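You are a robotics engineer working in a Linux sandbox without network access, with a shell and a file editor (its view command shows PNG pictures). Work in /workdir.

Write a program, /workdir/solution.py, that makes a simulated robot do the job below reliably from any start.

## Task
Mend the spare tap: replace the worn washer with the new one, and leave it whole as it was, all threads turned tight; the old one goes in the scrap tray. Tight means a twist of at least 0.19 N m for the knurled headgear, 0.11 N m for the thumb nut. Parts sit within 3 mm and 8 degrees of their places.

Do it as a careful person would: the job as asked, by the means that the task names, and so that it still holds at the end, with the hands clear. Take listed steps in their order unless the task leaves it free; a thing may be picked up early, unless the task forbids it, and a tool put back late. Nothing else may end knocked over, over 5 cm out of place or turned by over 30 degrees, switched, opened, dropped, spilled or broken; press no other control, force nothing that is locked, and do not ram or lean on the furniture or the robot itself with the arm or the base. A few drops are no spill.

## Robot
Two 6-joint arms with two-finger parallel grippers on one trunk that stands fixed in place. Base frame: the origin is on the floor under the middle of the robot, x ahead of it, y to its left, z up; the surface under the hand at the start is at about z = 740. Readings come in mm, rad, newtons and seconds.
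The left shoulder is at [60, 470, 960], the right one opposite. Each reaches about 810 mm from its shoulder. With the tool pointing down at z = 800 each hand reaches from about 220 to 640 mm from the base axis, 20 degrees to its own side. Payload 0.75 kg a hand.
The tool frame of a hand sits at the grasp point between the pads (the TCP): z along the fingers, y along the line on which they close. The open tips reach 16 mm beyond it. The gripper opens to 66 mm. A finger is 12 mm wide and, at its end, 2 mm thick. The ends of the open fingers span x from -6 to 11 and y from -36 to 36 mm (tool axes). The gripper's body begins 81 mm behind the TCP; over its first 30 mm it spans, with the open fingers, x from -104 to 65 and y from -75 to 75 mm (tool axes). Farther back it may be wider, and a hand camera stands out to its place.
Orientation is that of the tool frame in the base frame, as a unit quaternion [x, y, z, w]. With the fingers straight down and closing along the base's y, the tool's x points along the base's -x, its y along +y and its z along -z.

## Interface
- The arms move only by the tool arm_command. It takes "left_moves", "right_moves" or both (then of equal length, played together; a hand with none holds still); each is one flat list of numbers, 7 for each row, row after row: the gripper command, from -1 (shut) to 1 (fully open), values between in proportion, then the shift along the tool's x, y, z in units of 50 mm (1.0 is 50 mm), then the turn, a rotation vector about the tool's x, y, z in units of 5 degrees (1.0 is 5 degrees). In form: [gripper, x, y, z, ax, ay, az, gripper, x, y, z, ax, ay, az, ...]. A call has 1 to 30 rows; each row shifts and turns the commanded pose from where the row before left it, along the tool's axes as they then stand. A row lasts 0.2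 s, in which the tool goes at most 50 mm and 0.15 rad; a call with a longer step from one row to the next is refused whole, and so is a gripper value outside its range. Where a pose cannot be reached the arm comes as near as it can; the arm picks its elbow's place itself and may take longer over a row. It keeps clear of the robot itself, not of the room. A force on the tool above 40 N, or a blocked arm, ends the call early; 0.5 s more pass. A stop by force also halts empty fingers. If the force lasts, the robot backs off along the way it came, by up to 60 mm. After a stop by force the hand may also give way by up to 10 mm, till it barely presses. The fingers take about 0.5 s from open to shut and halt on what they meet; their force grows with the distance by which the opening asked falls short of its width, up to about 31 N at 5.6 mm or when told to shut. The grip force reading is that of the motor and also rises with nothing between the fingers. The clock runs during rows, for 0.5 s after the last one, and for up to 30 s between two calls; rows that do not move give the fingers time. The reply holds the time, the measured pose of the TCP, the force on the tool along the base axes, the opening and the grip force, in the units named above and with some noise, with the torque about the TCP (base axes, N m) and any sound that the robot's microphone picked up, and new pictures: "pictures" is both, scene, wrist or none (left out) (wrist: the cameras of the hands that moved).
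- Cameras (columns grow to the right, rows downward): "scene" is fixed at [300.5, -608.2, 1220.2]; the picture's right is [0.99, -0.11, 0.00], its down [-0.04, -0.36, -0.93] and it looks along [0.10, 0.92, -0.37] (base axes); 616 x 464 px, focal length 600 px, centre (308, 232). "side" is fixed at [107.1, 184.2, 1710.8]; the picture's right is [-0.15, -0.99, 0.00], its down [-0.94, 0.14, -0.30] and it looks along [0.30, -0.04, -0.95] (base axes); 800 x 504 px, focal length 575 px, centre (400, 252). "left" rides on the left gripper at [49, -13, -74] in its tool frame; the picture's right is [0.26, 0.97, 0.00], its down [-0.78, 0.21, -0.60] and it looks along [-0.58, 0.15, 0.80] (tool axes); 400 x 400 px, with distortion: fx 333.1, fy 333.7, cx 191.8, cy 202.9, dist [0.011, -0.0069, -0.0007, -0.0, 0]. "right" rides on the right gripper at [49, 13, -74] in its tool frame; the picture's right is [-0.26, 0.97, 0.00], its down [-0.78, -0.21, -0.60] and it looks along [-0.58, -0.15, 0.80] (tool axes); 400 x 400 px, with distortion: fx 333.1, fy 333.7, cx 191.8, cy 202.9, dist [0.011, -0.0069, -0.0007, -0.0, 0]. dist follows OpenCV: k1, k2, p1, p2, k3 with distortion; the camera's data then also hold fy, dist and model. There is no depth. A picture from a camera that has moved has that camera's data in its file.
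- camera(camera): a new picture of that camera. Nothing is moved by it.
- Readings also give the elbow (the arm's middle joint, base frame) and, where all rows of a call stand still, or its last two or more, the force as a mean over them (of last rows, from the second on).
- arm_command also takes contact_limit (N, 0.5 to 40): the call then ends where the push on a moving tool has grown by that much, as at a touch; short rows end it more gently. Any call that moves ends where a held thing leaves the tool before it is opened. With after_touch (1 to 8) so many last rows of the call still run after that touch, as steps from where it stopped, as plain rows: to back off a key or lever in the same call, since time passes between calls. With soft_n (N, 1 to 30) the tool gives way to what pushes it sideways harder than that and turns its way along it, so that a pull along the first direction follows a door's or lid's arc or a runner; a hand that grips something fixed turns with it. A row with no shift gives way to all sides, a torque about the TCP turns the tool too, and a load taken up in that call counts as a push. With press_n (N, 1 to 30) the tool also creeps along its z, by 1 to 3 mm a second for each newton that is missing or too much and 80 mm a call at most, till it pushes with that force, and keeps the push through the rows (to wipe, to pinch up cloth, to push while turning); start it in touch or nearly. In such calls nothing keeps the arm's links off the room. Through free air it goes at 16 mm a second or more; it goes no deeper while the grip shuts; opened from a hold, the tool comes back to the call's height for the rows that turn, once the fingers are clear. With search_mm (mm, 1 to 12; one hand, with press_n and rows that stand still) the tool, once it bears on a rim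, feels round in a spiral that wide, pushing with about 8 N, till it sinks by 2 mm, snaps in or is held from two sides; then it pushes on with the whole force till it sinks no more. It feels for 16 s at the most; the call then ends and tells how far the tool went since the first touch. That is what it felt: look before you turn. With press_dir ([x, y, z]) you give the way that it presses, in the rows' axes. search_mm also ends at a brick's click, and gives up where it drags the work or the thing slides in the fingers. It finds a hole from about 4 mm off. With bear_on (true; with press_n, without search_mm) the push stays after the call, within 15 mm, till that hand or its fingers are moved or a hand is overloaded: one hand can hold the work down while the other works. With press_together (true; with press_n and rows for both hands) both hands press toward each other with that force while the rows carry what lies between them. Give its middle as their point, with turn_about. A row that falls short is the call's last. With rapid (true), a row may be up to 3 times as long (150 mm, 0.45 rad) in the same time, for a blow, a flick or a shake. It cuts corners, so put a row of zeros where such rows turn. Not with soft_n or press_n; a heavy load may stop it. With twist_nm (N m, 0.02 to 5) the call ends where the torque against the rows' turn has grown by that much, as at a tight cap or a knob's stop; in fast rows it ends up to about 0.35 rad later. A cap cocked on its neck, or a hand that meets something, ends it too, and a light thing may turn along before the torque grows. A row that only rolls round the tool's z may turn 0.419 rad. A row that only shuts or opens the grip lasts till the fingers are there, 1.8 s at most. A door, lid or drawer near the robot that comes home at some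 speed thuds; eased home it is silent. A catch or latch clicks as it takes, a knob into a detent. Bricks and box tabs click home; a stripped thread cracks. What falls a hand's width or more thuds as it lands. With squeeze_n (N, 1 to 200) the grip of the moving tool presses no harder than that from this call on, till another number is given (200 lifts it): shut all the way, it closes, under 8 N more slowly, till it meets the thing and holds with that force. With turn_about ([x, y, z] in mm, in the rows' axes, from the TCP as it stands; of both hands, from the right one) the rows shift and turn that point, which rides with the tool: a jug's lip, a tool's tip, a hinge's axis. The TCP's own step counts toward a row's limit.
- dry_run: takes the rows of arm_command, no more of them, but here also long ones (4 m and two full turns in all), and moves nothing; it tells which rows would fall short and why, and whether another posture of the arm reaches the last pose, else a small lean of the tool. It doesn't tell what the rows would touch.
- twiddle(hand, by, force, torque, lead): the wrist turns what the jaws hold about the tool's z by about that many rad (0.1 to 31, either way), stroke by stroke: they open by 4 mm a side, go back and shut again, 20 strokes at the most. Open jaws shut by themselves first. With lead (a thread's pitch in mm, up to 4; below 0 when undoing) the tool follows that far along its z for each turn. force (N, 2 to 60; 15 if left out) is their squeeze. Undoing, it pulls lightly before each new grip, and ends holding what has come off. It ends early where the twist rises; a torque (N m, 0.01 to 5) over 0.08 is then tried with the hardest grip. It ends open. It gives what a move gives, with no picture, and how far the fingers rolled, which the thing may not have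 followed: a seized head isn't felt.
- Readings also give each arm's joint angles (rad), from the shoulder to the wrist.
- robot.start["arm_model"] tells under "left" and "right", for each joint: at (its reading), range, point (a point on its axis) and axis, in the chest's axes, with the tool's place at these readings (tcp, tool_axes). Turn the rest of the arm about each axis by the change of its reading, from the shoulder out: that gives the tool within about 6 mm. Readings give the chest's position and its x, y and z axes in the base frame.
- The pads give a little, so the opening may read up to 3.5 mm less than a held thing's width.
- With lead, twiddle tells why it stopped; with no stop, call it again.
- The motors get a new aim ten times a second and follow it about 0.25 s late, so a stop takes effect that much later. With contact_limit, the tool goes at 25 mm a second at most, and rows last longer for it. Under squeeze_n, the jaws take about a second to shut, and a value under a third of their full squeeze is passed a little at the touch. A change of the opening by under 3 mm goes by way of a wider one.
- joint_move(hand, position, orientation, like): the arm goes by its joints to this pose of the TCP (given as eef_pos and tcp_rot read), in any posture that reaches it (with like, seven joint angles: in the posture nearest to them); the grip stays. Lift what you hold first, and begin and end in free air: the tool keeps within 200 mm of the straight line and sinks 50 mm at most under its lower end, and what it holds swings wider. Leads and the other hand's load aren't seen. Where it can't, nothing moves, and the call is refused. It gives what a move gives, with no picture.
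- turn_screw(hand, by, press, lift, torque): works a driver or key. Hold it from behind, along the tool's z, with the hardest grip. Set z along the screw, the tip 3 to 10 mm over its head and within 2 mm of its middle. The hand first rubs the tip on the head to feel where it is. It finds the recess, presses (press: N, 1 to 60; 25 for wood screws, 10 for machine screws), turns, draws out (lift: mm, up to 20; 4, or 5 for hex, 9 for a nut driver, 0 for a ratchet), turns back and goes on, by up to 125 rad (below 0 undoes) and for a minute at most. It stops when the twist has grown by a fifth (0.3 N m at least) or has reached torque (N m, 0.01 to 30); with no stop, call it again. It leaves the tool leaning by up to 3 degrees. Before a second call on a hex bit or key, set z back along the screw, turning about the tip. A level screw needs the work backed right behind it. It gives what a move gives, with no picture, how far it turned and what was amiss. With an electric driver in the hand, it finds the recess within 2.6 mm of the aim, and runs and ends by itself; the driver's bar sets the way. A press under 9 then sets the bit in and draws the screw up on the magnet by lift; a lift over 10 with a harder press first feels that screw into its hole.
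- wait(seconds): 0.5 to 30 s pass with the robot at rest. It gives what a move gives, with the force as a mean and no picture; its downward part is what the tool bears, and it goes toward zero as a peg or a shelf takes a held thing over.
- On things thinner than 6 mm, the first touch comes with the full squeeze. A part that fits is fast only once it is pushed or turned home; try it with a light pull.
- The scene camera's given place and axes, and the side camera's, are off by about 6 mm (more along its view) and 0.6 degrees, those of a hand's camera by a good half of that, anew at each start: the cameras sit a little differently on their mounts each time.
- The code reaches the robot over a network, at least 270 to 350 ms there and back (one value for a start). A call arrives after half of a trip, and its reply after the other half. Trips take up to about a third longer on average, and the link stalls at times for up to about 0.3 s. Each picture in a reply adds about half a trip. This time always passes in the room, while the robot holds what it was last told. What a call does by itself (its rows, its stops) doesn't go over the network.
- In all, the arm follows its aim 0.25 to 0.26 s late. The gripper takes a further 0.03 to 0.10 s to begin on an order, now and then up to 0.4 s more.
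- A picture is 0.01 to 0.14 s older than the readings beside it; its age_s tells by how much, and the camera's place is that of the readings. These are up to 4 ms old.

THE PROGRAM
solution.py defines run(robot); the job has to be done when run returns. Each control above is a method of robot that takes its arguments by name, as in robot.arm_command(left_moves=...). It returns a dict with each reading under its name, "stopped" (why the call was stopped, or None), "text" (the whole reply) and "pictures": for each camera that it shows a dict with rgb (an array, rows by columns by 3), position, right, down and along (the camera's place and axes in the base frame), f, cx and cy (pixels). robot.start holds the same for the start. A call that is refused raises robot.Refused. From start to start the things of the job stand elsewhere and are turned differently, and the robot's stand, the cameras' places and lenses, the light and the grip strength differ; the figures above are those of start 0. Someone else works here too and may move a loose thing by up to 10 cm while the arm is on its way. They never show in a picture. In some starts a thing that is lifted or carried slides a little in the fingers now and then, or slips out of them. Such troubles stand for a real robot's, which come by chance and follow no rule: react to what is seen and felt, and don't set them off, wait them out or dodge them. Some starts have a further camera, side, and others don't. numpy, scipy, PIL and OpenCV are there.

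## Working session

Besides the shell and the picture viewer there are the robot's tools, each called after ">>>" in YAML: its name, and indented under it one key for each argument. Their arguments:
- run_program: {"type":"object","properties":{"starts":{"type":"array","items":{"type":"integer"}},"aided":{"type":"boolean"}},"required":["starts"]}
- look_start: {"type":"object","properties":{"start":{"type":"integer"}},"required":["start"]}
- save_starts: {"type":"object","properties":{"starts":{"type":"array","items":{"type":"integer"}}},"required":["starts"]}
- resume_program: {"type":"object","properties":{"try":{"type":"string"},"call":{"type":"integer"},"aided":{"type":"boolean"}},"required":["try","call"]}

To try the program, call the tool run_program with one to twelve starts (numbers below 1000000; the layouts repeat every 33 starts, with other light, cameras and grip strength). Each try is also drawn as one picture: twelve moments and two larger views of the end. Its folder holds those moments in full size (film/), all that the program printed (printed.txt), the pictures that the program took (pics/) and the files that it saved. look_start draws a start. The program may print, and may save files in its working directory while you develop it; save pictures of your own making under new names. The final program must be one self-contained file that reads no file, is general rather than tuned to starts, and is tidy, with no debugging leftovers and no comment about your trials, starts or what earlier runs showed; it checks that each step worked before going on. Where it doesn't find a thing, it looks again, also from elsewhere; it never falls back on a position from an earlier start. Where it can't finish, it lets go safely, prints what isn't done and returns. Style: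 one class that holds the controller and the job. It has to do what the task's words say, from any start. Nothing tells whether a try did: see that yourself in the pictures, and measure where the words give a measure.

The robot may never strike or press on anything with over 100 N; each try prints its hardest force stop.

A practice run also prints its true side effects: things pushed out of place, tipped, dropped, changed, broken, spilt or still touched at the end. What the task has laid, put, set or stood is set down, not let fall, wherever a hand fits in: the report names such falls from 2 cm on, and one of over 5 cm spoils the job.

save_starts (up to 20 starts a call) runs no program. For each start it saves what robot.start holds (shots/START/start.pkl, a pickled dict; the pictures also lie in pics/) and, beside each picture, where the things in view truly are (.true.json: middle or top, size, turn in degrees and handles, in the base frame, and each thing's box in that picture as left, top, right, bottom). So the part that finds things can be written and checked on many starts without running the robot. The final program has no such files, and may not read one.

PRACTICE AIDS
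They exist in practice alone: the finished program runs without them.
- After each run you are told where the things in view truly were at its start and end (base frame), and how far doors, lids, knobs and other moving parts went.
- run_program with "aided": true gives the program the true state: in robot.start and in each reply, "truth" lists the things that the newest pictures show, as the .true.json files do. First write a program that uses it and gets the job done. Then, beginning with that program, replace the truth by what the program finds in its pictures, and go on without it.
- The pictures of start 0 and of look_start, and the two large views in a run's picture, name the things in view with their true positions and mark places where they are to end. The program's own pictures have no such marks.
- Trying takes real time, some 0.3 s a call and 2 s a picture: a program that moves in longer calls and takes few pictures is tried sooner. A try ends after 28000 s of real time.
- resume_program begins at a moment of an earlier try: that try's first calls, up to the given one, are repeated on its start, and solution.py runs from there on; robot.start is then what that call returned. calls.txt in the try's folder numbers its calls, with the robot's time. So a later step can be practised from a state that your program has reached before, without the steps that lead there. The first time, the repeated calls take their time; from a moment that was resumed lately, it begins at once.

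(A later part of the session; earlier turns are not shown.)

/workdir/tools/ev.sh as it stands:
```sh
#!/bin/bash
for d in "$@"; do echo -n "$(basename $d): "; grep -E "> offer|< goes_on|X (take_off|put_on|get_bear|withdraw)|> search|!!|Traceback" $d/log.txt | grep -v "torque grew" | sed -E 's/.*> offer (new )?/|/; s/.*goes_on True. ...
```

>>> run_program:
  starts: [40,88,63,75,77,55,46,84,62,65,93,31]
  aided: true

```text
start 40: the program ran to its end; ended at 1096 s after 503 calls; force stops 0; side effects: none; picture: runs/044_start40/film.png
truly, at the start (base frame, mm): new washer middle [242.0, -41.0, 759.0], turned -148.0 degrees; bell cover middle [336.0, 100.0, 838.0], turned -90.0 degrees; cross handle middle [336.0, 100.0, 870.0], turned -90.0 degrees; thumb nut middle [336.0, 100.0, 885.0], turned -90.0 degrees; scrap top [391.0, 265.0, 744.0], turned -88.0 degrees; scrap tray middle [391.0, 265.0, 753.0], turned -88.0 degrees; red tin middle [291.0, -235.0, 763.0], turned 0.0 degrees; yellow tin middle [471.0, -235.0, 763.0], turned 0.0 degrees; tap leaflet middle [622.0, 75.0, 873.0], turned -82.0 degrees; rice rack middle [331.0, -375.0, 755.0], turned -90.0 degrees
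truly, at the end (base frame, mm): new washer middle [337.0, 100.0, 817.0], turned 168.0 degrees; bell cover middle [337.0, 99.0, 838.0], turned -103.0 degrees; cross handle middle [336.0, 100.0, 870.0], turned -83.0 degrees; thumb nut middle [336.0, 100.0, 885.0], turned 44.0 degrees; scrap top [391.0, 265.0, 744.0], turned -88.0 degrees; scrap tray middle [391.0, 265.0, 753.0], turned -88.0 degrees; long spoon middle [234.0, -451.0, 757.0], turned -90.0 degrees; spoon rest middle [234.0, -448.0, 748.0], turned -90.0 degrees; rice rack middle [331.0, -375.0, 755.0], turned -90.0 degrees; red tin middle [291.0, -235.0, 763.0], turned 0.0 degrees; divider middle [341.0, -541.0, 755.0], turned -30.0 degrees; tiffin frame middle [446.0, -450.0, 820.0], turned -90.0 degrees; tap leaflet middle [622.0, 75.0, 873.0], turned -82.0 degrees; yellow tin middle [471.0, -235.0, 763.0], turned 0.0 degrees
The tap is mended.
calls 503 looks 60 clock 1096.1

start 88: the program ran to its end; ended at 1108 s after 520 calls; force stops 0; side effects: none; picture: runs/044_start88/film.png
truly, at the start (base frame, mm): new washer middle [324.0, -92.0, 759.0], turned 77.0 degrees; bell cover middle [386.0, 150.0, 838.0], turned -90.0 degrees; cross handle middle [386.0, 150.0, 870.0], turned -90.0 degrees; thumb nut middle [386.0, 150.0, 885.0], turned -90.0 degrees; scrap top [441.0, 315.0, 744.0], turned -88.0 degrees; red tin middle [341.0, -185.0, 763.0], turned 0.0 degrees; scrap tray middle [441.0, 315.0, 753.0], turned -88.0 degrees; yellow tin middle [521.0, -185.0, 763.0], turned 0.0 degrees; rice rack middle [381.0, -325.0, 755.0], turned -90.0 degrees; tap leaflet middle [676.0, 137.0, 873.0], turned -93.0 degrees
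truly, at the end (base frame, mm): new washer middle [386.0, 150.0, 817.0], turned 112.0 degrees; bell cover middle [387.0, 149.0, 838.0], turned -105.0 degrees; cross handle middle [386.0, 150.0, 870.0], turned -2.0 degrees; thumb nut middle [386.0, 150.0, 885.0], turned 69.0 degrees; worn washer middle [440.0, 315.0, 763.0], turned -57.0 degrees; scrap top [442.0, 315.0, 744.0], turned -88.0 degrees; scrap tray middle [442.0, 315.0, 753.0], turned -88.0 degrees; long spoon middle [284.0, -401.0, 757.0], turned -90.0 degrees; spoon rest middle [284.0, -398.0, 748.0], turned -90.0 degrees; divider middle [391.0, -491.0, 755.0], turned -30.0 degrees; rice rack middle [381.0, -325.0, 755.0], turned -90.0 degrees; tiffin frame middle [496.0, -400.0, 820.0], turned -90.0 degrees; red tin middle [341.0, -185.0, 763.0], turned 0.0 degrees; tap leaflet middle [676.0, 137.0, 873.0], turned -93.0 degrees
The tap is mended.
calls 520 looks 60 clock 1107.5

start 63: the program ran to its end; ended at 1131 s after 528 calls; force stops 0; side effects: none; picture: runs/044_start63/film.png
truly, at the start (base frame, mm): new washer middle [404.0, -30.0, 759.0], turned 134.0 degrees; bell cover middle [436.0, 100.0, 838.0], turned -90.0 degrees; cross handle middle [436.0, 100.0, 870.0], turned -90.0 degrees; thumb nut middle [436.0, 100.0, 885.0], turned -90.0 degrees; scrap top [491.0, 265.0, 744.0], turned -88.0 degrees; red tin middle [391.0, -235.0, 763.0], turned 0.0 degrees; scrap tray middle [491.0, 265.0, 753.0], turned -88.0 degrees
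truly, at the end (base frame, mm): new washer middle [437.0, 99.0, 817.0], turned 145.0 degrees; bell cover middle [437.0, 100.0, 838.0], turned -90.0 degrees; cross handle middle [436.0, 100.0, 870.0], turned -179.0 degrees; thumb nut middle [436.0, 100.0, 885.0], turned 58.0 degrees; worn washer middle [493.0, 263.0, 763.0], turned -71.0 degrees; scrap top [492.0, 265.0, 744.0], turned -88.0 degrees; scrap tray middle [492.0, 265.0, 753.0], turned -88.0 degrees; long spoon middle [334.0, -451.0, 757.0], turned -90.0 degrees; spoon rest middle [334.0, -448.0, 748.0], turned -90.0 degrees; rice rack middle [431.0, -375.0, 755.0], turned -90.0 degrees; red tin middle [391.0, -235.0, 763.0], turned 0.0 degrees; divider middle [441.0, -541.0, 755.0], turned -30.0 degrees
The tap is mended.
calls 528 looks 60 clock 1131.0

start 75: the program ran to its end; ended at 1111 s after 528 calls; force stops 0; side effects: none; picture: runs/044_start75/film.png
truly, at the start (base frame, mm): new washer middle [268.0, 58.0, 759.0], turned 90.0 degrees; bell cover middle [386.0, 150.0, 838.0], turned -90.0 degrees; cross handle middle [386.0, 150.0, 870.0], turned -90.0 degrees; thumb nut middle [386.0, 150.0, 885.0], turned -90.0 degrees; scrap top [441.0, 315.0, 744.0], turned -88.0 degrees; divider middle [391.0, -491.0, 755.0], turned -30.0 degrees; tiffin frame middle [496.0, -400.0, 820.0], turned -90.0 degrees; long spoon middle [284.0, -401.0, 757.0], turned -90.0 degrees; rice rack middle [381.0, -325.0, 755.0], turned -90.0 degrees; sauce cup middle [561.0, -525.0, 754.0], turned -90.0 degrees; tiffin leaflet middle [735.0, -400.0, 873.0], turned -90.0 degrees; red tin middle [341.0, -185.0, 763.0], turned 0.0 degrees; yellow tin middle [521.0, -185.0, 763.0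], turned 0.0 degrees; scrap tray middle [441.0, 315.0, 753.0], turned -88.0 degrees
truly, at the end (base frame, mm): new washer middle [387.0, 149.0, 817.0], turned 123.0 degrees; bell cover middle [387.0, 150.0, 838.0], turned -90.0 degrees; cross handle middle [386.0, 150.0, 870.0], turned -176.0 degrees; thumb nut middle [386.0, 150.0, 885.0], turned 84.0 degrees; worn washer middle [439.0, 314.0, 763.0], turned -68.0 degrees; scrap top [441.0, 315.0, 744.0], turned -88.0 degrees; scrap tray middle [441.0, 315.0, 753.0], turned -88.0 degrees; long spoon middle [284.0, -401.0, 757.0], turned -90.0 degrees; spoon rest middle [284.0, -398.0, 748.0], turned -90.0 degrees; divider middle [391.0, -491.0, 755.0], turned -30.0 degrees; rice rack middle [381.0, -325.0, 755.0], turned -90.0 degrees; tiffin frame middle [496.0, -400.0, 820.0], turned -90.0 degrees; red tin middle [341.0, -185.0, 763.0], turned 0.0 degrees; tap leaflet middle [681.0, 148.0, 873.0], turned -89.0 degrees
The tap is mended.
calls 528 looks 66 clock 1110.7

start 77: the program ran to its end; ended at 1199 s after 566 calls; force stops 1, the hardest at 40 N; side effects: none; picture: runs/044_start77/film.png
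truly, at the start (base frame, mm): new washer middle [401.0, 10.0, 759.0], turned -33.0 degrees; bell cover middle [336.0, 100.0, 838.0], turned -90.0 degrees; cross handle middle [336.0, 100.0, 870.0], turned -90.0 degrees; knurled headgear middle [336.0, 100.0, 848.0], turned -90.0 degrees; thumb nut middle [336.0, 100.0, 885.0], turned -90.0 degrees; scrap top [391.0, 265.0, 744.0], turned -88.0 degrees; red tin middle [291.0, -235.0, 763.0], turned 0.0 degrees; yellow tin middle [471.0, -235.0, 763.0], turned 0.0 degrees; tap leaflet middle [629.0, 86.0, 873.0], turned -97.0 degrees; scrap tray middle [391.0, 265.0, 753.0], turned -88.0 degrees; rice rack middle [331.0, -375.0, 755.0], turned -90.0 degrees
truly, at the end (base frame, mm): new washer middle [337.0, 99.0, 817.0], turned -34.0 degrees; bell cover middle [337.0, 100.0, 838.0], turned -89.0 degrees; cross handle middle [336.0, 100.0, 870.0], turned 178.0 degrees; knurled headgear middle [336.0, 100.0, 848.0], turned -92.0 degrees; thumb nut middle [336.0, 100.0, 885.0], turned -120.0 degrees; worn washer middle [393.0, 266.0, 763.0], turned -68.0 degrees; scrap top [391.0, 265.0, 744.0], turned -88.0 degrees; scrap tray middle [391.0, 265.0, 753.0], turned -88.0 degrees; long spoon middle [234.0, -451.0, 757.0], turned -90.0 degrees; spoon rest middle [234.0, -448.0, 748.0], turned -90.0 degrees; rice rack middle [331.0, -375.0, 755.0], turned -90.0 degrees; divider middle [341.0, -541.0, 755.0], turned -30.0 degrees; red tin middle [291.0, -235.0, 763.0], turned 0.0 degrees; tiffin frame middle [446.0, -450.0, 820.0], turned -90.0 degrees; tap leaflet middle [629.0, 86.0, 873.0], turned -97.0 degrees; yellow tin middle [471.0, -235.0, 763.0], turned 0.0 degrees
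Setback: the arm was stopped on its way.
The tap is mended.
calls 566 looks 68 clock 1199.0

start 55: the program ran to its end; ended at 1123 s after 494 calls; force stops 0; side effects: none; picture: runs/044_start55/film.png
truly, at the start (base frame, mm): new washer middle [324.0, -92.0, 759.0], turned 77.0 degrees; bell cover middle [386.0, 150.0, 838.0], turned -90.0 degrees; cross handle middle [386.0, 150.0, 870.0], turned -90.0 degrees; thumb nut middle [386.0, 150.0, 885.0], turned -90.0 degrees; scrap top [441.0, 315.0, 744.0], turned -88.0 degrees; scrap tray middle [441.0, 315.0, 753.0], turned -88.0 degrees; red tin middle [341.0, -185.0, 763.0], turned 0.0 degrees; yellow tin middle [521.0, -185.0, 763.0], turned 0.0 degrees; tap leaflet middle [676.0, 137.0, 873.0], turned -93.0 degrees
truly, at the end (base frame, mm): new washer middle [386.0, 149.0, 817.0], turned 112.0 degrees; bell cover middle [387.0, 149.0, 838.0], turned -90.0 degrees; cross handle middle [386.0, 150.0, 870.0], turned -89.0 degrees; thumb nut middle [386.0, 150.0, 885.0], turned 70.0 degrees; worn washer middle [444.0, 314.0, 763.0], turned -68.0 degrees; scrap top [442.0, 315.0, 744.0], turned -88.0 degrees; scrap tray middle [442.0, 315.0, 753.0], turned -88.0 degrees; long spoon middle [284.0, -401.0, 757.0], turned -90.0 degrees; spoon rest middle [284.0, -398.0, 748.0], turned -90.0 degrees; divider middle [391.0, -491.0, 755.0], turned -30.0 degrees; rice rack middle [381.0, -325.0, 755.0], turned -90.0 degrees; tiffin frame middle [496.0, -400.0, 820.0], turned -90.0 degrees; red tin middle [341.0, -185.0, 763.0], turned 0.0 degrees; tap leaflet middle [676.0, 137.0, 873.0], turned -93.0 degrees
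The tap is mended.
calls 494 looks 60 clock 1123.2

start 46: the program ran to its end; ended at 1199 s after 543 calls; force stops 0; side effects: none; picture: runs/044_start46/film.png
truly, at the start (base frame, mm): new washer middle [325.0, 65.0, 759.0], turned -42.0 degrees; bell cover middle [436.0, 100.0, 838.0], turned -90.0 degrees; cross handle middle [436.0, 100.0, 870.0], turned -90.0 degrees; thumb nut middle [436.0, 100.0, 885.0], turned -90.0 degrees; scrap top [491.0, 265.0, 744.0], turned -88.0 degrees; scrap tray middle [491.0, 265.0, 753.0], turned -88.0 degrees; red tin middle [391.0, -235.0, 763.0], turned 0.0 degrees; yellow tin middle [571.0, -235.0, 763.0], turned 0.0 degrees; tap leaflet middle [749.0, 48.0, 873.0], turned -89.0 degrees
truly, at the end (base frame, mm): new washer middle [436.0, 100.0, 817.0], turned -31.0 degrees; bell cover middle [437.0, 99.0, 838.0], turned -90.0 degrees; cross handle middle [436.0, 100.0, 870.0], turned -83.0 degrees; thumb nut middle [436.0, 100.0, 885.0], turned 50.0 degrees; worn washer middle [492.0, 263.0, 763.0], turned -71.0 degrees; scrap top [492.0, 265.0, 744.0], turned -88.0 degrees; scrap tray middle [492.0, 265.0, 753.0], turned -88.0 degrees; long spoon middle [334.0, -451.0, 757.0], turned -90.0 degrees; spoon rest middle [334.0, -448.0, 748.0], turned -90.0 degrees; rice rack middle [431.0, -375.0, 755.0], turned -90.0 degrees; red tin middle [391.0, -235.0, 763.0], turned 0.0 degrees; divider middle [441.0, -541.0, 755.0], turned -30.0 degrees
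The tap is mended.
calls 543 looks 65 clock 1198.6

start 84: the program ran to its end; ended at 1171 s after 531 calls; force stops 0; side effects: none; picture: runs/044_start84/film.png
truly, at the start (base frame, mm): new washer middle [368.0, -89.0, 759.0], turned -51.0 degrees; bell cover middle [336.0, 100.0, 838.0], turned -90.0 degrees; cross handle middle [336.0, 100.0, 870.0], turned -90.0 degrees; thumb nut middle [336.0, 100.0, 885.0], turned -90.0 degrees; scrap top [391.0, 265.0, 744.0], turned -88.0 degrees; red tin middle [291.0, -235.0, 763.0], turned 0.0 degrees; scrap tray middle [391.0, 265.0, 753.0], turned -88.0 degrees; yellow tin middle [471.0, -235.0, 763.0], turned 0.0 degrees; tap leaflet middle [619.0, 121.0, 873.0], turned -87.0 degrees; rice rack middle [331.0, -375.0, 755.0], turned -90.0 degrees
truly, at the end (base frame, mm): new washer middle [337.0, 99.0, 817.0], turned -28.0 degrees; bell cover middle [337.0, 99.0, 838.0], turned -90.0 degrees; cross handle middle [336.0, 100.0, 870.0], turned -95.0 degrees; thumb nut middle [336.0, 100.0, 885.0], turned 62.0 degrees; worn washer middle [392.0, 264.0, 763.0], turned -68.0 degrees; scrap top [391.0, 265.0, 744.0], turned -88.0 degrees; scrap tray middle [391.0, 265.0, 753.0], turned -88.0 degrees; long spoon middle [234.0, -451.0, 757.0], turned -90.0 degrees; spoon rest middle [234.0, -448.0, 748.0], turned -90.0 degrees; rice rack middle [331.0, -375.0, 755.0], turned -90.0 degrees; divider middle [341.0, -541.0, 755.0], turned -30.0 degrees; red tin middle [291.0, -235.0, 763.0], turned 0.0 degrees; tiffin frame middle [446.0, -450.0, 820.0], turned -90.0 degrees; tap leaflet middle [619.0, 121.0, 873.0], turned -87.0 degrees; yellow tin middle [471.0, -235.0, 763.0], turned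 0.0 degrees
The tap is mended.
calls 531 looks 65 clock 1170.9

start 62: the program ran to its end; ended at 1316 s after 612 calls; force stops 2, the hardest at 40 N; side effects: none; picture: runs/044_start62/film.png
truly, at the start (base frame, mm): new washer middle [416.0, -70.0, 759.0], turned 84.0 degrees; bell cover middle [336.0, 100.0, 838.0], turned -90.0 degrees; cross handle middle [336.0, 100.0, 870.0], turned -90.0 degrees; thumb nut middle [336.0, 100.0, 885.0], turned -90.0 degrees; scrap top [391.0, 265.0, 744.0], turned -88.0 degrees; scrap tray middle [391.0, 265.0, 753.0], turned -88.0 degrees; red tin middle [291.0, -235.0, 763.0], turned 0.0 degrees; yellow tin middle [471.0, -235.0, 763.0], turned 0.0 degrees; tap leaflet middle [614.0, 103.0, 873.0], turned -95.0 degrees; rice rack middle [331.0, -375.0, 755.0], turned -90.0 degrees
truly, at the end (base frame, mm): new washer middle [336.0, 100.0, 817.0], turned 90.0 degrees; bell cover middle [337.0, 99.0, 838.0], turned -89.0 degrees; cross handle middle [336.0, 100.0, 870.0], turned -91.0 degrees; thumb nut middle [336.0, 100.0, 885.0], turned 47.0 degrees; worn washer middle [393.0, 265.0, 763.0], turned -69.0 degrees; scrap top [392.0, 264.0, 744.0], turned -88.0 degrees; scrap tray middle [392.0, 264.0, 753.0], turned -88.0 degrees; long spoon middle [234.0, -451.0, 757.0], turned -90.0 degrees; spoon rest middle [234.0, -448.0, 748.0], turned -90.0 degrees; rice rack middle [331.0, -375.0, 755.0], turned -90.0 degrees; divider middle [341.0, -541.0, 755.0], turned -30.0 degrees; red tin middle [291.0, -235.0, 763.0], turned 0.0 degrees; tiffin frame middle [446.0, -450.0, 820.0], turned -90.0 degrees; tap leaflet middle [614.0, 103.0, 873.0], turned -95.0 degrees; yellow tin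 middle [471.0, -235.0, 763.0], turned 0.0 degrees
Setback: the arm was stopped on its way.
Setback: the arm was stopped on its way.
The tap is mended.
calls 612 looks 76 clock 1315.6

start 65: the program ran to its end; ended at 1144 s after 523 calls; force stops 0; side effects: none; picture: runs/044_start65/film.png
truly, at the start (base frame, mm): new washer middle [305.0, -103.0, 759.0], turned 114.0 degrees; bell cover middle [336.0, 100.0, 838.0], turned -90.0 degrees; cross handle middle [336.0, 100.0, 870.0], turned -90.0 degrees; thumb nut middle [336.0, 100.0, 885.0], turned -90.0 degrees; scrap top [391.0, 265.0, 744.0], turned -88.0 degrees; red tin middle [291.0, -235.0, 763.0], turned 0.0 degrees; scrap tray middle [391.0, 265.0, 753.0], turned -88.0 degrees; yellow tin middle [471.0, -235.0, 763.0], turned 0.0 degrees; tap leaflet middle [632.0, 125.0, 873.0], turned -83.0 degrees; rice rack middle [331.0, -375.0, 755.0], turned -90.0 degrees
truly, at the end (base frame, mm): new washer middle [336.0, 99.0, 817.0], turned -23.0 degrees; bell cover middle [337.0, 99.0, 838.0], turned -89.0 degrees; cross handle middle [336.0, 100.0, 870.0], turned -83.0 degrees; thumb nut middle [336.0, 100.0, 885.0], turned 60.0 degrees; worn washer middle [392.0, 264.0, 763.0], turned -68.0 degrees; scrap top [391.0, 265.0, 744.0], turned -88.0 degrees; scrap tray middle [391.0, 265.0, 753.0], turned -88.0 degrees; long spoon middle [234.0, -451.0, 757.0], turned -90.0 degrees; spoon rest middle [234.0, -448.0, 748.0], turned -90.0 degrees; rice rack middle [331.0, -375.0, 755.0], turned -90.0 degrees; red tin middle [291.0, -235.0, 763.0], turned 0.0 degrees; divider middle [341.0, -541.0, 755.0], turned -30.0 degrees; tiffin frame middle [446.0, -450.0, 820.0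], turned -90.0 degrees; tap leaflet middle [632.0, 125.0, 873.0], turned -83.0 degrees; yellow tin middle [471.0, -235.0, 763.0], turned 0.0 degrees
The tap is mended.
calls 523 looks 60 clock 1143.7

start 93: the program ran to its end; ended at 1083 s after 502 calls; force stops 0; side effects: none; picture: runs/044_start93/film.png
truly, at the start (base frame, mm): new washer middle [370.0, 232.0, 759.0], turned 18.0 degrees; bell cover middle [336.0, 100.0, 838.0], turned -90.0 degrees; cross handle middle [336.0, 100.0, 870.0], turned -90.0 degrees; thumb nut middle [336.0, 100.0, 885.0], turned -90.0 degrees; scrap top [306.0, -60.0, 744.0], turned 146.0 degrees; scrap tray middle [306.0, -60.0, 753.0], turned 146.0 degrees; red tin middle [291.0, -235.0, 763.0], turned 0.0 degrees; yellow tin middle [471.0, -235.0, 763.0], turned 0.0 degrees; tap leaflet middle [636.0, 104.0, 873.0], turned -102.0 degrees
truly, at the end (base frame, mm): new washer middle [336.0, 100.0, 817.0], turned 3.0 degrees; bell cover middle [337.0, 99.0, 838.0], turned -89.0 degrees; cross handle middle [336.0, 100.0, 870.0], turned -12.0 degrees; thumb nut middle [336.0, 100.0, 885.0], turned 48.0 degrees; worn washer middle [307.0, -60.0, 763.0], turned -117.0 degrees; scrap top [306.0, -61.0, 744.0], turned 146.0 degrees; long spoon middle [234.0, -451.0, 757.0], turned -90.0 degrees; spoon rest middle [234.0, -448.0, 748.0], turned -90.0 degrees; rice rack middle [331.0, -375.0, 755.0], turned -90.0 degrees; red tin middle [291.0, -235.0, 763.0], turned 0.0 degrees; divider middle [341.0, -541.0, 755.0], turned -30.0 degrees; tiffin frame middle [446.0, -450.0, 820.0], turned -90.0 degrees; tap leaflet middle [636.0, 104.0, 873.0], turned -102.0 degrees; yellow tin middle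 [471.0, -235.0, 763.0], turned 0.0 degrees
The tap is mended.
calls 502 looks 60 clock 1083.2

start 31: the program ran to its end; ended at 1168 s after 530 calls; force stops 0; side effects: none; picture: runs/044_start31/film.png
truly, at the start (base frame, mm): new washer middle [422.0, -42.0, 759.0], turned 52.0 degrees; bell cover middle [336.0, 100.0, 838.0], turned -90.0 degrees; cross handle middle [336.0, 100.0, 870.0], turned -90.0 degrees; thumb nut middle [336.0, 100.0, 885.0], turned -90.0 degrees; scrap top [391.0, 265.0, 744.0], turned -88.0 degrees; red tin middle [291.0, -235.0, 763.0], turned 0.0 degrees; scrap tray middle [391.0, 265.0, 753.0], turned -88.0 degrees; yellow tin middle [471.0, -235.0, 763.0], turned 0.0 degrees; tap leaflet middle [590.0, 105.0, 873.0], turned -85.0 degrees; rice rack middle [331.0, -375.0, 755.0], turned -90.0 degrees
truly, at the end (base frame, mm): new washer middle [336.0, 99.0, 817.0], turned 53.0 degrees; bell cover middle [337.0, 100.0, 838.0], turned -90.0 degrees; cross handle middle [336.0, 100.0, 870.0], turned -93.0 degrees; thumb nut middle [336.0, 100.0, 885.0], turned 59.0 degrees; worn washer middle [393.0, 263.0, 763.0], turned -114.0 degrees; scrap top [393.0, 264.0, 744.0], turned -88.0 degrees; scrap tray middle [393.0, 264.0, 753.0], turned -88.0 degrees; long spoon middle [234.0, -451.0, 757.0], turned -90.0 degrees; spoon rest middle [234.0, -448.0, 748.0], turned -90.0 degrees; rice rack middle [331.0, -375.0, 755.0], turned -90.0 degrees; divider middle [341.0, -541.0, 755.0], turned -30.0 degrees; red tin middle [291.0, -235.0, 763.0], turned 0.0 degrees; tiffin frame middle [446.0, -450.0, 820.0], turned -90.0 degrees; tap leaflet middle [590.0, 105.0, 873.0], turned -85.0 degrees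; yellow tin middle [471.0, -235.0, 763.0], turned 0.0 degrees
Setback: the headgear slipped in the fingers.
Setback: the headgear slipped in the fingers.
The tap is mended.
calls 530 looks 64 clock 1167.5
```

```bash
cd /workdir && wc -l dev/*.py && ls runs | tail -30 && tools/ev.sh runs/044* | head -150
```

```text
    78 dev/ba.py
    49 dev/base.py
   410 dev/core.py
   410 dev/core_old.py
    72 dev/dbg.py
   101 dev/dbg2.py
    21 dev/exp_grip.py
   112 dev/geo.py
   854 dev/job.py
    22 dev/kin.py
   387 dev/see.py
    37 dev/vis.py
  2553 total
039_start30
039_start31
039_start32
039_start4
039_start8
039_start9
040_start10
040_start27
040_start28
040_start31
040_start33
040_start34
040_start35
040_start36
040_start37
040_start38
040_start39
040_start40
044_start31
044_start40
044_start46
044_start55
044_start62
044_start63
044_start65
044_start75
044_start77
044_start84
044_start88
044_start93
044_start31: X@179(the headgear slipped in the fingers) !!@182 arm_command {'stopped': 'stopped in row 7 (left hand): the  |washer T |headgear T |bell T |handle T |nut T calls 530 looks 64 clock 1167.5
044_start40: |washer T |headgear T |bell T |handle T |nut T calls 503 looks 60 clock 1096.1
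044_start46: search@33(new washer) |washer T |headgear T |bell T |handle T |nut T calls 543 looks 65 clock 1198.6
044_start55: |washer T |headgear T |bell T |handle T |nut T calls 494 looks 60 clock 1123.2
044_start62: |washer T |headgear !!@300 arm_command {'stopped': 'stopped in row 5 (left hand): the  X@300(the arm was stopped on its way) |headgear !!@341 arm_command {'stopped': 'stopped in row 5 (left hand): the  X@341(the arm was stopped on its way) |headgear T |bell T |handle T |nut T calls 612 looks 76 clock 1315.6
044_start63: |washer T |headgear T |bell T |handle T |nut T calls 528 looks 60 clock 1131.0
044_start65: |washer T |headgear T |bell T |handle T |nut T calls 523 looks 60 clock 1143.7
044_start75: search@32(new washer) |washer T |headgear T |bell T |handle T |nut T calls 528 looks 66 clock 1110.7
044_start77: |washer T |headgear !!@298 arm_command {'stopped': 'stopped in row 3 (left hand): the  X@298(the arm was stopped on its way) |headgear T |bell T |handle T |nut T calls 566 looks 68 clock 1199.0
044_start84: |washer T |headgear T |bell T |handle T |nut T calls 531 looks 65 clock 1170.9
044_start88: |washer f f T |headgear T |bell T |handle T |nut T calls 520 looks 60 clock 1107.5
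044_start93: |washer T |headgear T |bell T |handle T |nut T calls 502 looks 60 clock 1083.2
```

```bash
cd /workdir && cat dev/geo.py
```

```text
"""Mends the spare tap: strips it, swaps the washer and builds it up again, with the left hand and its camera.

Lengths are in mm and angles in rad. Poses are 4 x 4 matrices, in the base frame unless said otherwise.
"""
from contextlib import suppress
from functools import partial
from types import SimpleNamespace

import cv2
import numpy as np
from scipy import ndimage
from scipy.optimize import least_squares
from scipy.spatial.transform import Rotation

BENCH = 740.0
UP = np.array([0.0, 0.0, 1.0])
OPEN = 66.0
FINGERTIP = 16.0
STROKE = np.radians(300)
SWEEPS = ((390, 400), (300, 340), (430, 355))  # the camera's distance from the shoulder and its height, when searching

MOVING = [0, 1, 3, 4, 5, 6]  # the readings of the six joints that move
FINE = [1, 3, 4, 5]  # shoulder and wrist: enough for small corrections, and free of the elbow's stick-slip
SAG = np.array([0, -7, 2.5, 8, -4, -3]) / 1000  # the middle of the band within which a joint trails its aim
STICK = np.array([4, 13, 8.5, 1, 1, 4]) / 1000  # half that band for a joint at rest
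SLIDE = np.array([3.5, 10, 6, 1, 1, 4]) / 1000  # and for one that moves


def part(seat, hold, ahead, width, opening, entry, thread=None):
    """seat, entry: the height of its foot on the tap, and where it first meets the tap on its way down;
    hold, ahead: where the TCP stands above and behind its foot; width, opening: of the fingers on it and around it."""
    return SimpleNamespace(seat=seat, hold=hold, ahead=ahead, width=width, opening=opening, entry=entry, thread=thread)


def threaded(pitch, length, tight, lowest):
    """tight: the twist that is asked for, in N m; lowest: the TCP's height at which the turning fingers clear the tap."""
    return SimpleNamespace(pitch=pitch, length=length, tight=tight, lowest=lowest)


PARTS = {
    "nut": part(136.5, 17, 0.5, 21.8, 36, 146, threaded(1, 6.5, 0.11, 155.5)),
    "handle": part(124, 3, 3, 58, 66, 146),
    "bell": part(78, 20, 2, 47.3, 66, 106),
    "headgear": part(70, 22, 0.5, 37.2, 52, 97, threaded(2, 6, 0.19, 98)),
    "worn washer": part(58, 40, 2.5, 10.5, 30, 78),
    "new washer": part(58, 40, 2.5, 10.5, 30, 78),
}


class Setback(Exception):
    """A step did not work."""


# ---- geometry

def turn(vector):
    return cv2.Rodrigues(np.asarray(vector, float))[0]


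def turn_of(matrix):
    return Rotation.from_matrix(matrix).as_rotvec()


def frame(position=(0, 0, 0), axes=np.eye(3)):
    pose = np.eye(4)
    pose[:3, :3], pose[:3, 3] = axes, position
    return pose


def carry(pose, points):
    return np.asarray(points, float) @ pose[:3, :3].T + pose[:3, 3]


def nudged(pose, step):
    return frame(pose[:3, 3] + step[:3], turn(step[3:]) @ pose[:3, :3])


def gap(pose, other):
    return np.r_[pose[:3, 3] - other[:3, 3], turn_of(pose[:3, :3] @ other[:3, :3].T)]


def square(axes):
    u, _, vt = np.linalg.svd(np.array(axes, float).T)
    return u @ vt


def upright(position, yaw=0.0):
    return frame(position, turn(UP * yaw))


def downward(position, yaw):
    return upright(position, yaw) @ np.diag([-1.0, 1.0, -1.0, 1.0])


def yaw_of(pose):
    return np.arctan2(-pose[0, 1], pose[1, 1])


def raised(pose, height):
    return frame(UP * height) @ pose


def at_height(pose, height):
    return raised(pose, BENCH + height - pose[2, 3])


def apart(point, other):
    return np.linalg.norm((point - other)[..., :2], axis=-1)


def wrap(angle, period=2 * np.pi):
    return (angle + period / 2) % period - period / 2
```

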